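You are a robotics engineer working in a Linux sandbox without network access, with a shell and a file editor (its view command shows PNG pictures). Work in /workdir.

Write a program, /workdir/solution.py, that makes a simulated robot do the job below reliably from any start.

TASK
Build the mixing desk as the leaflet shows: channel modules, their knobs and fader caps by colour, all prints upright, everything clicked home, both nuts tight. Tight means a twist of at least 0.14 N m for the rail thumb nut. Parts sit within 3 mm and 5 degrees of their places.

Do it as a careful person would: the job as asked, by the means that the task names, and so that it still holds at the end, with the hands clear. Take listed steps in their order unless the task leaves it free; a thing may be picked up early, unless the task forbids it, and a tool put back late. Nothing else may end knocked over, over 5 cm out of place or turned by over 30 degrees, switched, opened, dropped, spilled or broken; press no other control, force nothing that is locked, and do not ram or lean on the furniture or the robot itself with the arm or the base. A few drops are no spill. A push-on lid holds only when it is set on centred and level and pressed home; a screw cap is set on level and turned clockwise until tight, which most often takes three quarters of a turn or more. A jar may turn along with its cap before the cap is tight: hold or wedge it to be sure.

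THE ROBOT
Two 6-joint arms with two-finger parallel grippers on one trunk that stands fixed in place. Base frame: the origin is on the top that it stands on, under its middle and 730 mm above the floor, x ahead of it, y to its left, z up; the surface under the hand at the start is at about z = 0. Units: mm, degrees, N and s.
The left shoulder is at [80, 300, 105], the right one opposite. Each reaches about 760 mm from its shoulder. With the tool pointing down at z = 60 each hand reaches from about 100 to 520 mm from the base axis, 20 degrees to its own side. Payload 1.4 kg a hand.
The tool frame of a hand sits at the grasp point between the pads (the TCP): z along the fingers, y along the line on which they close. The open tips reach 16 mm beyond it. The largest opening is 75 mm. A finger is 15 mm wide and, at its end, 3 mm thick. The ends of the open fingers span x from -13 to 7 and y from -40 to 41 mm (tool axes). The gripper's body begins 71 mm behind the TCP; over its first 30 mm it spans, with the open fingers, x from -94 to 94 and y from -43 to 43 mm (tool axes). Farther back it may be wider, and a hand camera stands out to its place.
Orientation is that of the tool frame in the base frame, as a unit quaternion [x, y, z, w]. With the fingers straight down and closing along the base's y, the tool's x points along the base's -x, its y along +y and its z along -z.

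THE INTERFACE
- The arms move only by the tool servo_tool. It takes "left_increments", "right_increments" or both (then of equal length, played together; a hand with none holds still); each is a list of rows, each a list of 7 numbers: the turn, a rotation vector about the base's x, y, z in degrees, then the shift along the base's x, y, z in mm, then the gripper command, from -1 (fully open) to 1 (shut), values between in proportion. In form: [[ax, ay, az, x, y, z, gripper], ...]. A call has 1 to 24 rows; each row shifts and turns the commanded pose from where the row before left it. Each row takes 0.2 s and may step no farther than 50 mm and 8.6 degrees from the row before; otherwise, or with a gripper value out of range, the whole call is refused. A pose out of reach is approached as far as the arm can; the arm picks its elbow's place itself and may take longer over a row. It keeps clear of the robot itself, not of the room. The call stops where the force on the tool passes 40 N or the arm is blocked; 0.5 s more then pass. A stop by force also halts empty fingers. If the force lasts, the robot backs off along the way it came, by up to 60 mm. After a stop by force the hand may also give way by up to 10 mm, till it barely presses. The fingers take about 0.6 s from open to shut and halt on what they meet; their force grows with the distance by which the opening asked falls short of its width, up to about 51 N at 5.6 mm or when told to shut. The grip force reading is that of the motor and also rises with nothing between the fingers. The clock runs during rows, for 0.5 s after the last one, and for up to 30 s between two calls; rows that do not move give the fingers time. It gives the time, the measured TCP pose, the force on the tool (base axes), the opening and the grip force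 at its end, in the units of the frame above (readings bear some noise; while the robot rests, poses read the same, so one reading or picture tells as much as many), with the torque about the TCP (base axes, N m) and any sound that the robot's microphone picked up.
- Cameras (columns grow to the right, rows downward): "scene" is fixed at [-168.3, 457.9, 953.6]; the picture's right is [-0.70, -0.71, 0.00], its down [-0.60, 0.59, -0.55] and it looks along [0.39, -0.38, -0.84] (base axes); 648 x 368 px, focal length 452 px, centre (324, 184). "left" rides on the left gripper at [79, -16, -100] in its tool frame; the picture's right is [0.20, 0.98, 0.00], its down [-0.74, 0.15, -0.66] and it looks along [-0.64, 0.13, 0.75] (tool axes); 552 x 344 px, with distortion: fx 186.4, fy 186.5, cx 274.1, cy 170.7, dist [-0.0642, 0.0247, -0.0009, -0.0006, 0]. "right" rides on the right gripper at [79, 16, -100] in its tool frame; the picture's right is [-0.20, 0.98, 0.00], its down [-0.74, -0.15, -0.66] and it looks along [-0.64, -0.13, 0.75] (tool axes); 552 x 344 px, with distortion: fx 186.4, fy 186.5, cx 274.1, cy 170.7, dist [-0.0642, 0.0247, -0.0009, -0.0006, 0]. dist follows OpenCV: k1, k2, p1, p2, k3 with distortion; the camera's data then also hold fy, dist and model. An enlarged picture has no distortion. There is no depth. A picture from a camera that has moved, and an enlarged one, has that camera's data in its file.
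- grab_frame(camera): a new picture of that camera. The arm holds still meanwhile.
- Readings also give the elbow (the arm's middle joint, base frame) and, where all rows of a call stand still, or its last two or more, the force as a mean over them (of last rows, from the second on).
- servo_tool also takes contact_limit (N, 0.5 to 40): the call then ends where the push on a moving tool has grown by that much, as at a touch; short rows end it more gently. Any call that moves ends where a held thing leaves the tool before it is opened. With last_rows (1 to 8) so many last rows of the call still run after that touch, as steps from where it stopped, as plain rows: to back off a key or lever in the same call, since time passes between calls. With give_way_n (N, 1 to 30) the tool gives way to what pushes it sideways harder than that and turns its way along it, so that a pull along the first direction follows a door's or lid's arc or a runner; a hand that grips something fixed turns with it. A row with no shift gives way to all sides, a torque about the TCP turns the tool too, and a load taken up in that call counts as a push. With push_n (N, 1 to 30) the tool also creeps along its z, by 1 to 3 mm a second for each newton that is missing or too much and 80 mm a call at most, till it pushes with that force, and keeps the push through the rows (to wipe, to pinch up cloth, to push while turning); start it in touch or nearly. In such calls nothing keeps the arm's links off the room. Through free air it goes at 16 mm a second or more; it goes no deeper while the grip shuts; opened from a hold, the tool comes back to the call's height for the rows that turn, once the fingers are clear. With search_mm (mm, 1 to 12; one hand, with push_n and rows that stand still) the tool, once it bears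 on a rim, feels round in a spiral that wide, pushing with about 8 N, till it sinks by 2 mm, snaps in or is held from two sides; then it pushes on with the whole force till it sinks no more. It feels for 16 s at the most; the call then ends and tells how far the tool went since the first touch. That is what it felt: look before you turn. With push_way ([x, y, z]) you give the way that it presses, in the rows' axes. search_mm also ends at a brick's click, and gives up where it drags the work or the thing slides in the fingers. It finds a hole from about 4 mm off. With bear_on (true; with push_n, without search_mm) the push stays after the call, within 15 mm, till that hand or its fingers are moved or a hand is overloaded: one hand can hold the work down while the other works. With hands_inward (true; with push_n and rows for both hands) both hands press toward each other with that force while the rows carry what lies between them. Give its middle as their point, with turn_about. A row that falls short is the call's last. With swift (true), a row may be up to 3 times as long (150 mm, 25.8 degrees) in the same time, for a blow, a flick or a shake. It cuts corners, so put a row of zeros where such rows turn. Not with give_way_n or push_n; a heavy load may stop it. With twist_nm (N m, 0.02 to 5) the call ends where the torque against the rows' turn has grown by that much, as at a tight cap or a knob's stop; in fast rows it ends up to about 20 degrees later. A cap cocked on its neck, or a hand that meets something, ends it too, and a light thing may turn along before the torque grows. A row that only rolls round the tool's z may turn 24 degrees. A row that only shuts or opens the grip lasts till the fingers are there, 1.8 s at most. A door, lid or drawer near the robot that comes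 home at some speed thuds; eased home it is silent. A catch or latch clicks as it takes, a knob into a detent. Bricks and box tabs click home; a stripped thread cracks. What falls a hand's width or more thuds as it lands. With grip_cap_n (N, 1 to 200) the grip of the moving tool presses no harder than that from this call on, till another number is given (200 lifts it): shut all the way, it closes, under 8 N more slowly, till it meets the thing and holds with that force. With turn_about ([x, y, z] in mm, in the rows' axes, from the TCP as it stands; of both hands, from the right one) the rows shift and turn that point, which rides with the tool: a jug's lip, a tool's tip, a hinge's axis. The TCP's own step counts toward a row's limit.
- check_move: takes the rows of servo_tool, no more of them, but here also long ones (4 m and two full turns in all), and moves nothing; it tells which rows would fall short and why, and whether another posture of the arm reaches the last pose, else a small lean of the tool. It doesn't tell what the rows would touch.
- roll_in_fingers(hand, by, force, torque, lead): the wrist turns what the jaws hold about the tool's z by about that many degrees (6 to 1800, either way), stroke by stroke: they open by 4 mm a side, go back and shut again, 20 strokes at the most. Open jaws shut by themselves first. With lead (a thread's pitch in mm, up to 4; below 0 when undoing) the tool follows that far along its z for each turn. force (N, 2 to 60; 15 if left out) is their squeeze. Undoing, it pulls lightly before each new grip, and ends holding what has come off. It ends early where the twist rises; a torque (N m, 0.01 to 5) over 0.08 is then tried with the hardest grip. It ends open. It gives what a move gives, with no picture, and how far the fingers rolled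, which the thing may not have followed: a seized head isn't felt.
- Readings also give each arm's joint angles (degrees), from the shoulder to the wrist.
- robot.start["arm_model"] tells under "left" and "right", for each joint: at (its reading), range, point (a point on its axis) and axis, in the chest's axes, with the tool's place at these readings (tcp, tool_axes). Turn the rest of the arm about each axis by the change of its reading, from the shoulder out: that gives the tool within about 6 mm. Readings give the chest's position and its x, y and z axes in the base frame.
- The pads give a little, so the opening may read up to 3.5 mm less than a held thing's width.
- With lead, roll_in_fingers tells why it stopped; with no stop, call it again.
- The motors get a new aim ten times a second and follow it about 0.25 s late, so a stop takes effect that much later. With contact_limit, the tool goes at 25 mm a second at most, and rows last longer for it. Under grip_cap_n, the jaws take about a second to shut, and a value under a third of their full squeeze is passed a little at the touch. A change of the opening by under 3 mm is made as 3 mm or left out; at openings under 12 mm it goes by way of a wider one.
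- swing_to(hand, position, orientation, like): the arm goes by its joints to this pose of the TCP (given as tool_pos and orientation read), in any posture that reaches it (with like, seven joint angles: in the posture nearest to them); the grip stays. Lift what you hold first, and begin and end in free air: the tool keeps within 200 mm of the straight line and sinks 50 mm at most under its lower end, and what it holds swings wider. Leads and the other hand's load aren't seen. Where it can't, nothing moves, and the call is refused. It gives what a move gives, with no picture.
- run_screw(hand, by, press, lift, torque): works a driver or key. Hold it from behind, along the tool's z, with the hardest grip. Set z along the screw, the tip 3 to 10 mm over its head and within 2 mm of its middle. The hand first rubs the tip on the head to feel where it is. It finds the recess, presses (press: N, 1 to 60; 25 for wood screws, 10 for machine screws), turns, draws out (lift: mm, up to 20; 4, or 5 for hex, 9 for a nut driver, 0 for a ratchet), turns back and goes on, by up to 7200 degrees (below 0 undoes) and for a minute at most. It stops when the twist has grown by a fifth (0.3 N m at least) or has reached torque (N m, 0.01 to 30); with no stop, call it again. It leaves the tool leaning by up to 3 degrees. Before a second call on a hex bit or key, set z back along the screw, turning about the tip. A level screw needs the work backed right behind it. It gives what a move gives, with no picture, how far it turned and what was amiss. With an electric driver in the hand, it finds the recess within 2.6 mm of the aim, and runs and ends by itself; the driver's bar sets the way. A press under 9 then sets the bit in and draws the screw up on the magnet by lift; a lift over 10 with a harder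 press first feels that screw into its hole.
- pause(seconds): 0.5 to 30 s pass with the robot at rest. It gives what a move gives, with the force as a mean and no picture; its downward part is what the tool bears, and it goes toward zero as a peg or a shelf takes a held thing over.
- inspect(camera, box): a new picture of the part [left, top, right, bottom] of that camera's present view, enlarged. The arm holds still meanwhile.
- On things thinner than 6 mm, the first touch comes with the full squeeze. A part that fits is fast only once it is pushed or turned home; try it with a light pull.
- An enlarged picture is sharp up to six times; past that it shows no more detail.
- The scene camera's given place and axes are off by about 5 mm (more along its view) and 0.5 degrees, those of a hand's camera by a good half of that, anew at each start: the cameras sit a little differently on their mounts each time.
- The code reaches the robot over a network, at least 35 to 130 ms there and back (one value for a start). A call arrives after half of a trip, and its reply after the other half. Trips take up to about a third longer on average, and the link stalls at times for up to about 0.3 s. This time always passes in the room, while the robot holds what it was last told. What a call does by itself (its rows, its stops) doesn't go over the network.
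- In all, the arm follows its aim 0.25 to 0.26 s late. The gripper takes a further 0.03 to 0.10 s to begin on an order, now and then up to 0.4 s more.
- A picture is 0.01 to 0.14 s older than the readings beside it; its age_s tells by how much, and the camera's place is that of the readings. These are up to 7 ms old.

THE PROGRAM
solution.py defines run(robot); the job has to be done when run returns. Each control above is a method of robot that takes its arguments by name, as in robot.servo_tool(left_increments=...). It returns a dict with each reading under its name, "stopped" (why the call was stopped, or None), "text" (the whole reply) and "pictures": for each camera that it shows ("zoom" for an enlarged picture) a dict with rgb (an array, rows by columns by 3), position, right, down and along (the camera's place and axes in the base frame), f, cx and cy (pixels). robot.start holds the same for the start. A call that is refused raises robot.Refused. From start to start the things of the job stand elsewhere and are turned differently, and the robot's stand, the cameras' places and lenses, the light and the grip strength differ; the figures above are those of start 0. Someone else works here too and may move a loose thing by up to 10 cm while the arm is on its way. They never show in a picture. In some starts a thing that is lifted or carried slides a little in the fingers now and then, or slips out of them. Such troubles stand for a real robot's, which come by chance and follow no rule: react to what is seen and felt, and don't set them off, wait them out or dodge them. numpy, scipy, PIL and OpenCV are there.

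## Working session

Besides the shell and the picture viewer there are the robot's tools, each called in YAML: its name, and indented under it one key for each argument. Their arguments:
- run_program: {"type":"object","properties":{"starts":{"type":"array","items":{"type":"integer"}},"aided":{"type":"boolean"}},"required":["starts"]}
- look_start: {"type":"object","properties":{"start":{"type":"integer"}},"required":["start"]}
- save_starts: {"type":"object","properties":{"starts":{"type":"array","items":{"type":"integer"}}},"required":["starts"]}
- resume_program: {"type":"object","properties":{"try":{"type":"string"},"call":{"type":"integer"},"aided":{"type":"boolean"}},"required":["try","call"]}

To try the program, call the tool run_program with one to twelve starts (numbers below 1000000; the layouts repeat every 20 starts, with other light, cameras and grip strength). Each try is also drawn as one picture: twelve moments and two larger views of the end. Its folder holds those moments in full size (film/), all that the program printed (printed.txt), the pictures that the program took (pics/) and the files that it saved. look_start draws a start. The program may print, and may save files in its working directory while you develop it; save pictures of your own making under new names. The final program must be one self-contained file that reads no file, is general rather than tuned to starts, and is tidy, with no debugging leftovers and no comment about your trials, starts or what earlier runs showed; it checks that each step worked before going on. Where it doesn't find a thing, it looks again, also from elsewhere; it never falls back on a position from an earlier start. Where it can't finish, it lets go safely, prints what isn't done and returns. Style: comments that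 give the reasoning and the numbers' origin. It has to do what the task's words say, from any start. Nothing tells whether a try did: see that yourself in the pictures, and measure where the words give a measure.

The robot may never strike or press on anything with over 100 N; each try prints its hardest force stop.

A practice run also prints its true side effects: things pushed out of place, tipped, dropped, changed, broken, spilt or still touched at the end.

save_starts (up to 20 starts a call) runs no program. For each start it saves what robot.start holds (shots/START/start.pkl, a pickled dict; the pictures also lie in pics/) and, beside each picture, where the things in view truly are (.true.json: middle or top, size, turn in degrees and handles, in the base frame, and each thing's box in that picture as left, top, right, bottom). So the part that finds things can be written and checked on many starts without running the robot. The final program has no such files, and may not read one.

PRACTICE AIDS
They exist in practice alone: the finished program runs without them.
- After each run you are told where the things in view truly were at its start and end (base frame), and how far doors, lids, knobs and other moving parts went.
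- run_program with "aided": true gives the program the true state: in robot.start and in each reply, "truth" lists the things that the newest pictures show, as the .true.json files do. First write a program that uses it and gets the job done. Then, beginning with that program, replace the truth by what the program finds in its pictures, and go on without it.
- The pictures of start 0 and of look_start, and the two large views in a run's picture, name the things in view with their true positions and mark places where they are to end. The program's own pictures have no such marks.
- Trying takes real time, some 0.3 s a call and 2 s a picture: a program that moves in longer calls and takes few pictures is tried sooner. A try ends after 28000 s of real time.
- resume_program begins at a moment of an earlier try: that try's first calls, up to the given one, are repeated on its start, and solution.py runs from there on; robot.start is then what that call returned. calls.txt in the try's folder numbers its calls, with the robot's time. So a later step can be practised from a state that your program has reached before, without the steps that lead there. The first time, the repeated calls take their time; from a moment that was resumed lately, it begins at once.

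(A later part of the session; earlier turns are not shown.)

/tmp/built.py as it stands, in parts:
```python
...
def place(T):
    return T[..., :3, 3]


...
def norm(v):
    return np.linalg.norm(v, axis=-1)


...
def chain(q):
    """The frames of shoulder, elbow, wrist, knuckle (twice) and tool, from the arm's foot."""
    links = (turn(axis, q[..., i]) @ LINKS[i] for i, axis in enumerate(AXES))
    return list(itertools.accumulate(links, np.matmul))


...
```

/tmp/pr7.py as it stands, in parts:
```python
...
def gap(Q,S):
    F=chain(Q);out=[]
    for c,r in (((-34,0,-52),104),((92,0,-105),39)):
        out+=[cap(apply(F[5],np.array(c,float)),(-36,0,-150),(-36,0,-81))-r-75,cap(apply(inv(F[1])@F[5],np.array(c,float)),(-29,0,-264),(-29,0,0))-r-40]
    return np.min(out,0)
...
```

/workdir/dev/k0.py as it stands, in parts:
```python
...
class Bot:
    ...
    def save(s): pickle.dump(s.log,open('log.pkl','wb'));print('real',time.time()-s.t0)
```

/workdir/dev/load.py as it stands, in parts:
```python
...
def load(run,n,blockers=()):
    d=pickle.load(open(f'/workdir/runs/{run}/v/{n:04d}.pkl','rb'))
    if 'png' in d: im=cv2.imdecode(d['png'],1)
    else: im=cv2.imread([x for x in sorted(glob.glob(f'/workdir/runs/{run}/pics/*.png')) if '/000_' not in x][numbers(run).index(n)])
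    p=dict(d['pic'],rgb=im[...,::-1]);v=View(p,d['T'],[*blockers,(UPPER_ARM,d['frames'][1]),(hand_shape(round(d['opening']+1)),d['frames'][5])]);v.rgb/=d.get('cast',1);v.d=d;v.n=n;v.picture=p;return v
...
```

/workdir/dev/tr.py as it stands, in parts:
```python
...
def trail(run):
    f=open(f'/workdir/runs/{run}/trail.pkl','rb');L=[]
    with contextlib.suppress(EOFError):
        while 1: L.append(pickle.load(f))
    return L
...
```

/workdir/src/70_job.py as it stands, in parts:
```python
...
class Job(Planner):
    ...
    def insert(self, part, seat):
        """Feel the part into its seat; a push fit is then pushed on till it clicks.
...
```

```bash
cd /workdir; cat > /tmp/pr9.py <<'E'
import sys;sys.path.insert(0,'/tmp')
from pr7 import *
GG=[]
for d in sorted(glob.glob('runs/0[23][0-9]_*/trail.pkl')):
    f=open(d,'rb');R=[]
    while True:
        try: R.append(pickle.load(f))
        except Exception: break
    if not R or d<'runs/026': continue
    last=-9
    for r in R:
        e=norm(place(chain(r[4])[5])-place(chain(r[5])[5]))
        if e>14 and norm(r[6])<8:
            if r[1]-last>6: print(d[5:18],r[1],r[2][0],round(e),r[4].round(),r[5].round(),gap(np.array([r[3],r[4],r[5]]),1))
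            last=r[1]
        if gap(r[5][None],1)[0]<60: GG.append((1 if r[2]=='left' else -1,0,*r[5]))
np.save('/tmp/GG.npy',np.array(GG));print(len(GG))
GG=np.array(GG);g=gap(GG[:,2:],1)
for k in np.argsort(g)[:60:4]: print(GG[k].round(),g[k].round())
E
python /tmp/pr9.py
```

```text
026_start62/t 600 r 15 [ 59.  20. 104.  21.  46.  48.] [ 59.  19. 103.  17.  48.  47.] [273.3 272.1 275.4]
026_start62/t 625 r 15 [ 62.  17. 116.  -1.  54.  41.] [ 62.  17. 115.  -4.  56.  41.] [271.3 270.2 272.6]
026_start62/t 678 l 19 [ -18.   16.  115.   36.   37. -112.] [ -18.   16.  114.   35.   41. -112.] [222.4 222.4 225.7]
026_start62/t 1151 r 16 [  52.   45.   61.   64.   28. -111.] [  53.   44.   62.   63.   31. -110.] [229.3 225.7 226.5]
026_start63/t 681 r 15 [ 33.  23.  88.  57.  -4. 103.] [ 33.  22.  89.  58.  -8. 103.] [236.7 236.6 233.5]
026_start63/t 696 r 16 [ 33.  22.  86.  60.  -3. 104.] [ 34.  22.  87.  60.  -7. 104.] [233.  232.6 231.2]
026_start63/t 873 r 17 [ 60.  37.  72.  76.  23. -94.] [ 60.  37.  72.  75.  28. -95.] [204.1 197.4 198.6]
026_start63/t 932 r 24 [ 62.  38.  74.  74.  27. -93.] [ 62.  37.  74.  73.  34. -93.] [209.  201.  201.3]
026_start63/t 966 r 17 [ 62.  38.  74.  75.  30. -93.] [ 62.  38.  74.  74.  35. -93.] [207.5 197.9 199.3]
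026_start63/t 1006 r 18 [ 62.  39.  74.  74.  30. -93.] [ 62.  38.  74.  74.  36. -93.] [207.4 199.6 198.7]
026_start63/t 1049 r 15 [ 63.  39.  75.  72.  34. -92.] [ 62.  38.  75.  72.  37. -93.] [203.6 203.  200.6]
026_start64/t 737 l 14 [ -2.  21. 102.  61.  33. -72.] [ -2.  20. 101.  63.  36. -72.] [189.  189.5 187.4]
026_start64/t 766 l 16 [ -1.  20. 101.  60.  33. -72.] [ -2.  20. 101.  63.  36. -71.] [193.2 194.  186.8]
026_start64/t 780 l 16 [ -1.  20. 101.  60.  33. -72.] [ -1.  21. 101.  63.  37. -71.] [196.7 194.5 187.5]
026_start64/t 797 l 23 [ -1.  22.  98.  60.  33. -71.] [ -1.  22.  97.  66.  36. -70.] [200.4 202.7 186.2]
026_start64/t 813 l 20 [ -1.  21. 100.  58.  33. -72.] [ -1.  21. 100.  63.  37. -71.] [205.  202.6 188.5]
026_start64/t 1187 l 26 [ -1.  15. 116.  47.  36. -86.] [ -1.  15. 116.  45.  43. -87.] [184.6 188.2 191.8]
026_start64/t 1227 l 21 [ -2.  12. 114.  51.  28. -88.] [ -2.  12. 114.  49.  34. -89.] [188.8 184.6 189.6]
026_start64/t 1265 l 22 [ -2.  11. 114.  51.  27. -89.] [ -3.  12. 113.  50.  34. -89.] [188.5 184.4 189.7]
026_start64/t 1299 l 25 [ -1.  15. 116.  46.  35. -87.] [ -1.  15. 115.  45.  43. -88.] [185.7 189.3 193.2]
026_start65/t 541 l 17 [-51.  21. 101.  67. -30.  85.] [-51.  20. 101.  65. -34.  86.] [177.2 175.9 183.7]
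026_start65/t 559 l 14 [-51.  20.  99.  71. -30.  83.] [-51.  20.  99.  68. -32.  84.] [171.9 171.  181.6]
026_start65/t 575 l 21 [-51.  21. 101.  69. -28.  83.] [-51.  21. 101.  65. -33.  84.] [166.3 171.5 182.7]
026_start65/t 636 r 29 [  64.   48.   50.   83.   12. -102.] [  63.   48.   50.   80.   19. -101.] [184.7 182.4 187.4]
026_start65/t 648 r 27 [  63.   48.   51.   82.   12. -102.] [  63.   48.   51.   79.   19. -102.] [190.2 184.4 190.4]
026_start67/t 529 r 17 [  70.   53.   41.   89.   21. -107.] [  70.   52.   43.   84.   23. -107.] [175.  164.  177.2]
026_start67/t 547 r 18 [  73.   45.   55.   82.   27. -108.] [  73.   45.   54.   78.   25. -109.] [180.1 182.4 192.6]
026_start67/t 582 r 18 [  75.   37.   66.   76.   28. -111.] [  75.   38.   66.   72.   27. -112.] [194.4 198.  209. ]
026_start67/t 619 r 16 [  77.   32.   76.   71.   29. -114.] [  77.   32.   76.   67.   27. -115.] [206.3 209.6 220.8]
026_start67/t 655 r 32 [  77.   31.   80.   72.   26. -114.] [  77.   31.   79.   64.   28. -115.] [205.8 206.7 225. ]
026_start67/t 665 r 31 [  78.   32.   80.   70.   26. -114.] [  78.   32.   80.   64.   29. -115.] [208.8 209.9 225.5]
026_start67/t 687 r 29 [  79.   26.   86.   69.   27. -118.] [  79.   26.   86.   61.   28. -117.] [206.3 207.4 227.5]
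026_start67/t 703 r 26 [  79.   28.   86.   68.   27. -118.] [  79.   28.   86.   61.   29. -117.] [213.2 209.7 226.1]
026_start68/t 526 r 20 [-11.  40.  73.  69.  -4.  37.] [-11.  39.  74.  73.  -7.  37.] [184.3 174.8 162.9]
026_start69/t 690 l 23 [-40.   8. 108.  60. -13.  97.] [-40.   8. 108.  61. -19.  96.] [181.1 180.2 175.8]
026_start69/t 1178 l 19 [ 9. 21. 96. 56. 45. 83.] [10. 21. 95. 55. 51. 84.] [223.1 218.6 219.4]
026_start69/t 1210 l 18 [10. 20. 97. 55. 47. 84.] [10. 20. 96. 54. 52. 84.] [223.4 219.1 219.9]
026_start69/t 1385 l 15 [ 18.  27. 101.  51.  52. -85.] [ 18.  27. 101.  53.  56. -85.] [211.4 212.4 208.5]
026_start69/t 1407 l 24 [ 19.  25. 101.  53.  44. -83.] [ 18.  25. 101.  53.  52. -83.] [215.9 212.4 209.5]
026_start72/t 532 r 16 [  70.   52.   42.   85.   18. -115.] [  70.   52.   41.   85.   22. -115.] [178.9 177.5 175.7]
026_start72/t 545 r 20 [  70.   53.   40.   87.   16. -115.] [  70.   53.   40.   86.   21. -114.] [181.1 171.1 173.4]
026_start72/t 1279 l 17 [  3.  21. 101.  60.  57.  96.] [  3.  21. 100.  62.  61.  96.] [197.  197.2 195.3]
026_start75/t 1104 l 22 [-26.  32.  80.  42.  40.  49.] [-26.  32.  80.  39.  43.  49.] [257.  258.8 262.2]
026_start75/t 1143 l 36 [-28.  34.  79.  43.  38.  53.] [-28.  34.  78.  37.  45.  52.] [273.1 258.9 264.4]
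026_start75/t 1163 l 14 [-27.  31.  84.  35.  44.  50.] [-27.  31.  83.  33.  45.  50.] [266.7 266.8 269. ]
026_start75/t 1206 l 27 [-26.  30.  84.  30.  49.  50.] [-27.  31.  84.  33.  44.  48.] [267.6 269.7 269. ]
026_start76/t 876 l 14 [-13.  32. 103.  49.  60. -85.] [-13.  33. 103.  48.  64. -85.] [212.4 210.5 206.2]
026_start76/t 1440 r 29 [43. 39. 62. 53. 11. 29.] [43. 39. 62. 47. 14. 28.] [253.6 224.1 243. ]
026_start76/t 1539 r 27 [46. 24. 95. 17. 20. 26.] [46. 24. 95. 11. 21. 26.] [302.1 297.7 308.8]
026_start76/t 1644 r 14 [56. 34. 76. 37. 54. 57.] [56. 34. 76. 36. 57. 57.] [254.3 255.3 253.8]
026_start79/t 631 r 14 [ 65.  22.  99.  67.  32. -86.] [ 65.  21.  99.  67.  36. -87.] [182.5 183.1 183.7]
027_start60/t 632 r 16 [ 94. -27. 154.  52.  32. -92.] [ 99. -20. 149.  55.  35. -78.] [ 2.4 -3.7  6.1]
027_start60/t 852 l 14 [-29.  40.  60.  71.  17.  59.] [-29.  39.  59.  69.  18.  60.] [216.4 209.3 212.9]
027_start64/t 657 r 16 [ 39.  41.  63.  73. -13. 115.] [ 39.  41.  63.  71. -17. 115.] [216.1 209.3 214.6]
027_start64/t 1241 l 15 [  3.  39.  85.  62.  54. -84.] [  3.  39.  85.  63.  57. -84.] [209.3 209.8 206.2]
027_start65/t 716 r 21 [  62.   45.   57.   75.   14. -101.] [  62.   45.   55.   75.   19. -101.] [208.1 202.1 202.2]
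027_start67/t 629 l 24 [-112.  -35.  153.   71.  -19.   72.] [-97. -22. 146.  72. -21.  49.] [-49.6 -59.7 -32.3]
027_start70/t 446 r 14 [21. 25. 87. 71. -0. 17.] [21. 25. 86. 75. -1. 17.] [126.7 126.4 116.2]
027_start70/t 460 r 20 [20. 28. 83. 74. -2. 16.] [20. 28. 82. 79. -3. 16.] [124.6 123.3 109.2]
027_start70/t 549 r 21 [ 20.  -9. 128.  40.   9.  13.] [ 19.  -9. 127.  36.   9.  13.] [99.1 82.5 96.5]
027_start75/t 1177 r 15 [ 23.  48.  63.  58. -50. 101.] [ 22.  48.  63.  58. -53. 101.] [222.5 223.  219.7]
027_start75/t 1193 r 15 [ 22.  46.  68.  55. -51. 100.] [ 22.  46.  67.  54. -54. 100.] [231.4 227.1 225.5]
027_start75/t 1208 r 15 [ 22.  48.  64.  57. -50. 101.] [ 22.  47.  64.  58. -53. 101.] [222.7 223.2 220.1]
028_start81/t 924 l 18 [-65.  29.  83.  66. -12. 115.] [-65.  28.  82.  64. -15. 115.] [227.8 220.5 225. ]
028_start83/t 353 l 35 [-30.  -5. 162.  -2.  64.  -7.] [-23.  -8. 152.  27.  64.  13.] [-16.5  -8.2  -6.1]
028_start83/t 409 r 22 [ 51.   6. 109.  49.  23.  45.] [ 51.   6. 108.  46.  26.  45.] [192.5 179.5 193.7]
028_start83/t 420 r 20 [ 51.   6. 109.  49.  23.  45.] [ 51.   6. 108.  46.  25.  45.] [191.1 179.3 191.8]
028_start88/t 355 l 17 [-61.  44.  57.  65. -24. -58.] [-61.  45.  55.  63. -26. -57.] [229.  221.4 223.6]
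028_start89/t 570 l 23 [-38.   8. 109.  62. -11.  98.] [-38.   8. 109.  60. -17.  98.] [170.2 167.6 175.8]
028_start93/t 818 r 15 [ 79.  40.  92.   1.  14. -78.] [ 79.  40.  92.  -1.  16. -79.] [317.1 317.3 317.3]
028_start94/t 444 r 26 [  9. -16. 133.  36.   4.   8.] [  9. -17. 132.  32.   4.   8.] [81.1 65.1 83.1]
028_start94/t 457 r 25 [  8. -17. 133.  38.   4.   8.] [  8. -17. 132.  34.   4.   8.] [80.8 61.4 78.9]
028_start94/t 470 r 23 [  8. -16. 133.  36.   4.   8.] [  9. -17. 133.  32.   4.   9.] [80.5 66.1 81.1]
028_start94/t 495 r 22 [  8. -16. 132.  37.   4.   8.] [  8. -17. 132.  33.   4.   8.] [81.  66.  80.5]
028_start97/t 1024 r 29 [ 42.  36.  73.  45. -27. -38.] [ 41.  35.  73.  40. -30. -39.] [270.9 260.1 267. ]
030_start120/ 625 r 26 [61. 29. 83. 42. 35. 49.] [61. 28. 83. 38. 38. 49.] [268.5 261.2 266.3]
030_start120/ 769 r 23 [101. -16. 150.  57.  36. -83.] [ 92. -15. 146.  59.  34. -78.] [68.1 -1.9  9.5]
030_start120/ 798 r 14 [101. -22. 154.  54.  36. -84.] [100. -20. 149.  57.  35. -76.] [ 0.3 -8.5  5.5]
030_start120/ 1184 r 18 [48. 49. 48. 41.  1.  1.] [48. 49. 48. 37.  1.  1.] [202.5 238.5 248.6]
030_start120/ 1266 l 16 [ -1.  27.  89.  60.  44. -90.] [ -1.  28.  89.  60.  40. -90.] [218.3 216.6 219.1]
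030_start121/ 270 l 15 [-60.  48.  51.  70. -26. -58.] [-60.  48.  50.  69. -28. -57.] [211.7 206.8 209.7]
030_start122/ 682 r 22 [57. 22. 94. 40. 36. 50.] [57. 22. 94. 36. 38. 51.] [264.5 255.7 264.5]
030_start122/ 1045 r 23 [  53.   45.   56.   73.   25. -110.] [  53.   44.   56.   70.   30. -110.] [207.7 206.7 211. ]
030_start122/ 1111 r 14 [  54.   44.   59.   69.   30. -110.] [  54.   43.   59.   67.   32. -110.] [212.3 213.1 216.7]
030_start122/ 1260 r 15 [ 21.  52.  54.  68. -49. 105.] [ 21.  52.  53.  68. -52. 106.] [203.8 204.5 201.9]
030_start122/ 1274 r 15 [ 21.  49.  55.  67. -54. 106.] [ 21.  49.  55.  68. -50. 106.] [204.9 202.3 202.7]
030_start122/ 1347 r 14 [ 21.  54.  50.  71. -48. 105.] [ 21.  53.  51.  71. -51. 106.] [197.1 197.9 197.5]
030_start125/ 771 l 14 [ -25.   38.   68.   71.    8. -114.] [ -25.   38.   68.   69.   10. -115.] [223.8 217.  220.6]
030_start127/ 537 r 21 [ 70. -22. 153.  61.  20. -51.] [ 71. -23. 148.  67.  19. -50.] [-29.5 -33.2 -25.4]
030_start127/ 559 r 14 [ 71. -23. 151.  64.  20. -53.] [ 72. -24. 148.  68.  20. -51.] [-21.  -31.4 -25.8]
030_start127/ 727 l 22 [-108.  -33.  153.   71.  -19.   71.] [-99. -24. 147.  72. -22.  51.] [-48.1 -57.2 -33.9]
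030_start130/ 287 r 21 [ 20. -10. 129.  39.  10.  14.] [ 21. -10. 128.  34.  11.  14.] [98.  82.5 96.5]
030_start135/ 1011 r 24 [44. 39. 64. 52. 14. 26.] [44. 38. 65. 47. 15. 26.] [239.3 225.6 240.7]
030_start136/ 261 l 16 [-61.  45.  54.  68. -23. -57.] [-61.  44.  54.  65. -25. -57.] [222.4 214.6 221.2]
030_start136/ 1125 r 15 [ 26.  27.  62.  85. -25.  36.] [ 26.  27.  65.  83. -26.  34.] [200.7 125.5 126.2]
030_start137/ 1178 r 32 [54. 52. 42. 51. -5. -3.] [54. 52. 41. 46. -5. -3.] [227.7 208.1 224.3]
030_start139/ 824 l 21 [-66. -30. 160.   5.  17.  14.] [-67. -31. 156.  10.  16.  14.] [35.9 29.1 35. ]
030_start139/ 882 l 21 [-77.  19.  96.  67.  -0.  99.] [-73.  19.  92.  71.   2. 104.] [ 75.5 192.7 188.4]
030_start139/ 926 l 125 [-46. -17. 121.  54.  33. -69.] [-62. -33. 158.   7.  21.  11.] [ 37.1 145.1  34.6]
032_start160/ 587 r 28 [60. 22. 96. 28. 30. 31.] [60. 22. 95. 22. 31. 32.] [289.7 268.2 288.8]
032_start160/ 598 r 21 [101. -25. 158.  50.  38. -89.] [ 99. -18. 147.  58.  34. -78.] [ -6.2 -14.7   5.6]
032_start160/ 634 r 19 [102. -31. 159.  50.  38. -84.] [100. -28. 151.  56.  34. -73.] [ -4.4 -14.3   0.2]
032_start160/ 872 l 15 [-30.  38.  64.  66.  17.  58.] [-30.  38.  63.  64.  18.  58.] [226.6 220.  224. ]
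032_start160/ 902 r 15 [ 21.  33.  77.  69.  -6. 108.] [ 21.  33.  76.  68.  -9. 108.] [223.9 218.6 221.3]
032_start167/ 482 r 21 [  69.   45.   57.   75.   16. -109.] [  69.   44.   56.   73.   20. -109.] [209.8 204.3 207.3]
032_start167/ 580 l 21 [-112.  -33.  153.   72.  -20.   69.] [-98. -22. 146.  71. -21.  49.] [-49.2 -59.6 -30.9]
032_start170/ 253 l 26 [-70.  48.  52.  63. -33. -67.] [-70.  48.  52.  59. -37. -68.] [231.1 222.6 228.8]
032_start172/ 771 r 18 [ 45.  51.  45.  66. -19. -43.] [ 45.  51.  44.  63. -20. -43.] [221.8 211.8 222.1]
032_start176/ 996 r 23 [44. 41. 59. 57. 14. 28.] [43. 41. 58. 52. 15. 28.] [232.2 215.1 229.9]
032_start179/ 619 r 25 [  3.   5. 130.  41. -41.  94.] [  3.   5. 129.  41. -49.  94.] [149.9 141.3 150.1]
1810
[  1.   0. -69. -44. 156.  45. -19. -37.] -35.0
[  1.   0. -99. -24. 147.  72. -22.  51.] -34.0
[  1.   0. -99. -24. 147.  72. -22.  51.] -34.0
[  1.   0. -97. -22. 146.  72. -21.  49.] -32.0
[  1.   0. -97. -22. 146.  72. -21.  50.] -32.0
[  1.   0. -98. -22. 146.  71. -21.  49.] -31.0
[  1.   0. -98. -22. 146.  71. -21.  49.] -31.0
[ -1.   0.  72. -24. 148.  68.  20. -51.] -26.0
[ -1.   0.  72. -23. 148.  68.  19. -51.] -26.0
[ -1.   0.  71. -23. 148.  67.  19. -50.] -25.0
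[ -1.   0.  -4.   0. 144.  65. -12.  26.] -23.0
[ -1.   0.  66. -18. 148.  63.  18. -44.] -21.0
[ -1.   0.  65. -17. 148.  64.  17. -44.] -21.0
[ -1.   0.  74. -24. 143.  73.  18. -47.] -19.0
[ -1.   0. -22. -18. 148.  64. -13.  53.] -18.0
```

```bash
cd /workdir; for x in "032_start167 57[0-9]|58[0-9]" "032_start160 59[0-9]|60[0-9]" "030_start127 52[5-9]|53[0-9]"; do set -- $x; echo == $1; grep -E " c($2)\]" runs/$1/log.txt | cut -c1-150 | head -9; done; cat /tmp/sm.py; cat dev/dry.py; cat dev/load.py
```

```text
== 032_start167
[ 1617 c572] HOME blue knob click
[ 1618 c573] snapshot 573 red fader cap
[ 1619 c573] choose red fader cap left cost 3.6 lean 27 w 15.6 hold [-2.1  0.  19.8] 10
[ 1632 c578] study red fader cap 578 True [-182.4  137.5  -35.8] tilt 32.9 ev [131. 100.  89. 101.]
[ 1635 c584] PRINT red fader cap: the left arm cannot reach
[ 1640 c588] CHECK desk [0. 0. 0. 0. 0. 0.]
[ 1641 c589] snapshot 589 red fader cap
[ 1641 c589] SURVEY 1 red fader cap [-182.4  137.5  -35.8]
== 032_start160
[ 1778 c592] HOME yellow knob click
[ 1779 c593] snapshot 593 green knob
[ 1782 c593] choose green knob right cost 7.9 lean 36 w 17.0 hold [ 0.  11.1 17.5] 50
[ 1791 c596] study green knob 596 True [-181.7 -184.7  -40.3] tilt 85.6 ev [96. 34.]
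[ 1794 c600] PRINT green knob: the right arm cannot reach
[ 1801 c604] CHECK desk [0. 0. 0. 0. 0. 0.]
[ 1801 c605] snapshot 605 green knob
[ 1801 c605] SURVEY 1 green knob [-181.7 -184.7  -40.3]
[ 1806 c608] study green knob 608 True [-180.3 -185.1  -39.4] tilt 92.8 ev [51. 25.]
== 030_start127
[ 1819 c525] heard: snap
[ 1819 c525]   press True -0.5:9 -1.6:12 side [0.9 0.5] F [-0. -0.]
[ 1835 c529] HOME red knob click
[ 1836 c530] snapshot 530 yellow knob
[ 1836 c530] choose yellow knob right cost 1.3 lean 20 w 17.0 hold [ 2.9 -2.9 19.4] 20
[ 1849 c534] study yellow knob 534 True [-164.4 -333.2  -26.8] tilt 0.6 ev [120.  37.]
import sys;sys.path.insert(0,'/workdir/dev')
from load import *
run='029_start100'
b=bench(run,kit())
ns=numbers(run);print(ns)
for n in ns[-6:]:
    v=load(run,n,b.things())
    if v.focal[0]>200: continue
    for th in (False,True):
        B=blobs(v,b.in_reach,th)
        for bl in B[:4]:
            p,f=recognise(v,bl,[p for p in b.parts if could_be(p,bl)],b.floor,th)
            print(n,th,bl.tone,p and p.name,f and round(f.score,2))
    break
"""dry.py RUN.. : plan the whole job from the first snapshot, with a perfect robot"""
import sys;sys.path.insert(0,'/workdir/dev')
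import core
from load import *
from cmp import first
OUT=[];STAT={}
def say(*a): OUT.append(' '.join(map(str,a)))
def htilt(T): return round(float(angle_between(T[:3,2],-Z)))
def play(s,path,rest=1,**k): s.q=s.aim=np.array(path[-1]);s.opening=max(s.span,20)
Arm.play=play;Arm.look=lambda *a,**k:None
Scout.inspect=lambda s,a,p:True
Scout.confirm=lambda *a,**k:None
def find(s,p):
    if p.T is None: p.T=p.was
Scout.find=find
Job.check_grip=lambda s:None
def lal(s,p): s.arm.load=balls(apply(s.held,p.skin[::3]),2);s.arm.opening=s.width
Job.look_at_load=lal
def seen(s,arm,part):
    fr=arm.frames(arm.q);v=View(arm.lens,arm.camera(arm.q),[(UPPER_ARM,fr[1]),(hand_shape(round(s.width+1)),fr[5]),*[(p.shape,p.T) for p in s.parts if p.seated],(part.shape,arm.tool@s.held)])
    e=v.edges(DESK,HERE);return int(e.weight@e.length)
def insert(s,p,seat):
    s.arm.glide(at(0,0,p.entry+3)@seat@inv(s.held));say(f'S{htilt(s.arm.tool)}',f'v{seen(s,s.arm,p)}' if p.name in('battery','aerial','meter') else '');s.arm.glide(seat@inv(s.held));s.arm.clicks+=bool(p.push)
Job.insert=insert;Job.near_seat=lambda *a,**k:True;Job.press=lambda *a,**k:False;Job.touch=lambda *a,**k:None;Arm.relax=lambda s:None;Bench.check_desk=lambda s:None
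def forget(p,nearby=False):
    if p.T is None: return
    T=p.T;up=T[2,:3];R=max((r@s for r in p.rests[not p.stands:] for s in p.same),key=lambda R:R[2,:3]@up)
    c=apply(T,p.shape.centre);Q=nudge(np.r_[swing(T[:3,:3]@R[2,:3],Z),0,0,0])@at(-place(T))@T
    p.was=p.lying(Q,np.r_[c[:2],JOB.floor.height_at(c)]) if p.moved else T;p.moved=False;p.T=None
Part.forget=forget;Part.moved=False
_pd=Job.put_down
def pd(s,p,t): say('PUT',int(angle_between((t@s.held)[:3,2],Z)));p.moved=True;_pd(s,p,t)
Job.put_down=pd
def tighten(s,p):
    arm,tools=s.stroke(p);arm.span=open_for(22);s.go(arm,arm.joints(backed(tools[0],BACK)));p.T=p.seat;p.done=True;say(f'str{len(tools)}')
Job.tighten=tighten
_ch=Planner.choose
def ch(s,p,w):
    r=_ch(s,p,w);say(f'{r.arm.name[0].upper()}{r.cost:.1f}/{htilt(r.tool)}');return r
Planner.choose=ch
core.print=lambda *a:say('!'+str(a[0]).split(': ',1)[-1])
def tidy(job,run):
    """stand-ins for what the survey missed"""
    from cmp import key
    s=int(run.split('start')[1]);TR=[(key(t['name']),apply(inv(desk_true(s)),np.array(t['centre'],float)),t) for t in truth(s)]
    for p in job.parts:
        if p.holder is not None: p.T=p.holder
        c=[t for t in TR if t[0]==p.name or t[0]=='nut' and 'nut' in p.name]
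        if p.name=='rail':
            _,m,t=c[0];R=turn(Z,t['yaw']-90)
            if t['tilt']>80: R=R@turn(Y,90)
            elif t['tilt']>2: R=R@turn(X,t['tilt']*np.sign((R[:3,1])[0]))
            p.T=at(m)@R@at(-p.shape.centre)
        if p.T is None:
            c=[t for t in c if all(o.T is None or norm(o.middle-t[1])>12 for o in job.parts)]
            m=c[0][1] if c else np.array([-40,-290,0.]) if 'master' in p.name else np.array([-185,-313,0.]) if 'knob' in p.name else np.array([147,-402,0.])
            p.T=p.lying(HERE if c or 'master' in p.name else turn(Y,90),np.r_[m[:2],job.floor.height_at(m)])
def dry(run,only=None):
    global JOB
    JOB=job=job_at(run,first(run)[0]);tidy(job,run);t0=time.time();res=[]
    for p in job.parts:
        OUT.clear();t=time.time()
        if only and not any(o in p.name for o in only): p.T=p.seat;p.seated=p.done=True;job.furnish();continue
        job.parts,parts=job.parts,job.parts;hold=[q for q in parts if not q.done and q is not p]
        for q in hold: q.done=True
        try: job.assemble()
        except Setback as e: say('FAIL');p.T=p.seat;p.seated=p.done=True;job.arm=None;job.furnish();[setattr(a,'load',a.load[:0]) or play(a,[job.parking(a)]) for a in job.arms]
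        for q in hold: q.done=False
        line=' '.join(OUT)
        if only or '!' in line or 'PUT' in line or ' v' in line or float(line.split('/')[0][1:])>4.5: res.append(f'   {p.name}: {line[:230]}'+(f' [{time.time()-t:.0f}s]' if time.time()-t>8 else ''))
    return '\n'.join([f'{run} {time.time()-t0:.0f}s',*res])
ALL=[os.path.basename(d) for r in('023','024','025') for d in sorted(glob.glob(f'/workdir/runs/{r}_*')) if glob.glob(d+'/s/*')]
if __name__=='__main__':
    import multiprocessing as mp,functools
    a=sys.argv[1:];only=a[1].split(',') if len(a)>1 else None
    runs=ALL if a[0]=='all' else [r for r in ALL if r.split('start')[1] in a[0].split(',')]
    with mp.Pool(2) as P:
        for r in P.imap(functools.partial(dry,only=only),runs): print(r.replace('  ',' '),flush=True)
from core import *
def numbers(run): return sorted(int(os.path.basename(f)[:4]) for f in glob.glob(f'/workdir/runs/{run}/v/*.pkl'))
def load(run,n,blockers=()):
    d=pickle.load(open(f'/workdir/runs/{run}/v/{n:04d}.pkl','rb'))
    if 'png' in d: im=cv2.imdecode(d['png'],1)
    else: im=cv2.imread([x for x in sorted(glob.glob(f'/workdir/runs/{run}/pics/*.png')) if '/000_' not in x][numbers(run).index(n)])
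    p=dict(d['pic'],rgb=im[...,::-1]);v=View(p,d['T'],[*blockers,(UPPER_ARM,d['frames'][1]),(hand_shape(round(d['opening']+1)),d['frames'][5])]);v.rgb/=d.get('cast',1);v.d=d;v.n=n;v.picture=p;return v
def bench(run,parts=()):
    s=int(run.split('start')[1])
    class Rb: start=pickle.load(open(f'/workdir/shots/{s%20}/start.pkl','rb'))
    b=Planner(Rb,list(parts))
    for n in numbers(run):
        d=pickle.load(open(f'/workdir/runs/{run}/v/{n:04d}.pkl','rb'));a=b.arms[d['arm']=='right'];a.errors,a.stand,a.mount=d['errors'],d['stand'],d['mount'];a.cast=d.get('cast',np.ones(3))
    b.furnish();return b
def show_blobs(v,B,sc=1):
    im=draw(v,[],sc)
    for bl in B:
        u=v.project(bl.middle)*sc;r=bl.radius*v.focal[0]/((bl.middle-v.eye)@v.T[:3,2])*sc
        cv2.circle(im,u.astype(int),int(r),{'red':(0,0,255),'green':(0,255,0),'blue':(255,0,0),'yellow':(0,255,255),'orange':(0,128,255),None:(255,0,255)}[bl.tone],1)
    return im
def job_at(run,n):
    d=pickle.load(open(f'/workdir/runs/{run}/s/{n:04d}.pkl','rb'))
    class Rb: Refused=KeyError;start=pickle.load(open(f"/workdir/shots/{int(run.split('start')[1])%20}/start.pkl",'rb'))
    job=Job(Rb)
    for a,x in zip(job.arms,d['arms']): a.__dict__.update(x)
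    for p,x in zip(job.parts,d['parts']): p.__dict__.update(x)
    job.__dict__.update(d['job']);job.arm=d['arm'] and job.arms[d['arm']=='right'];job.furnish();return job
def named(job,name): return [p for p in job.parts if p.name==name][0]
```

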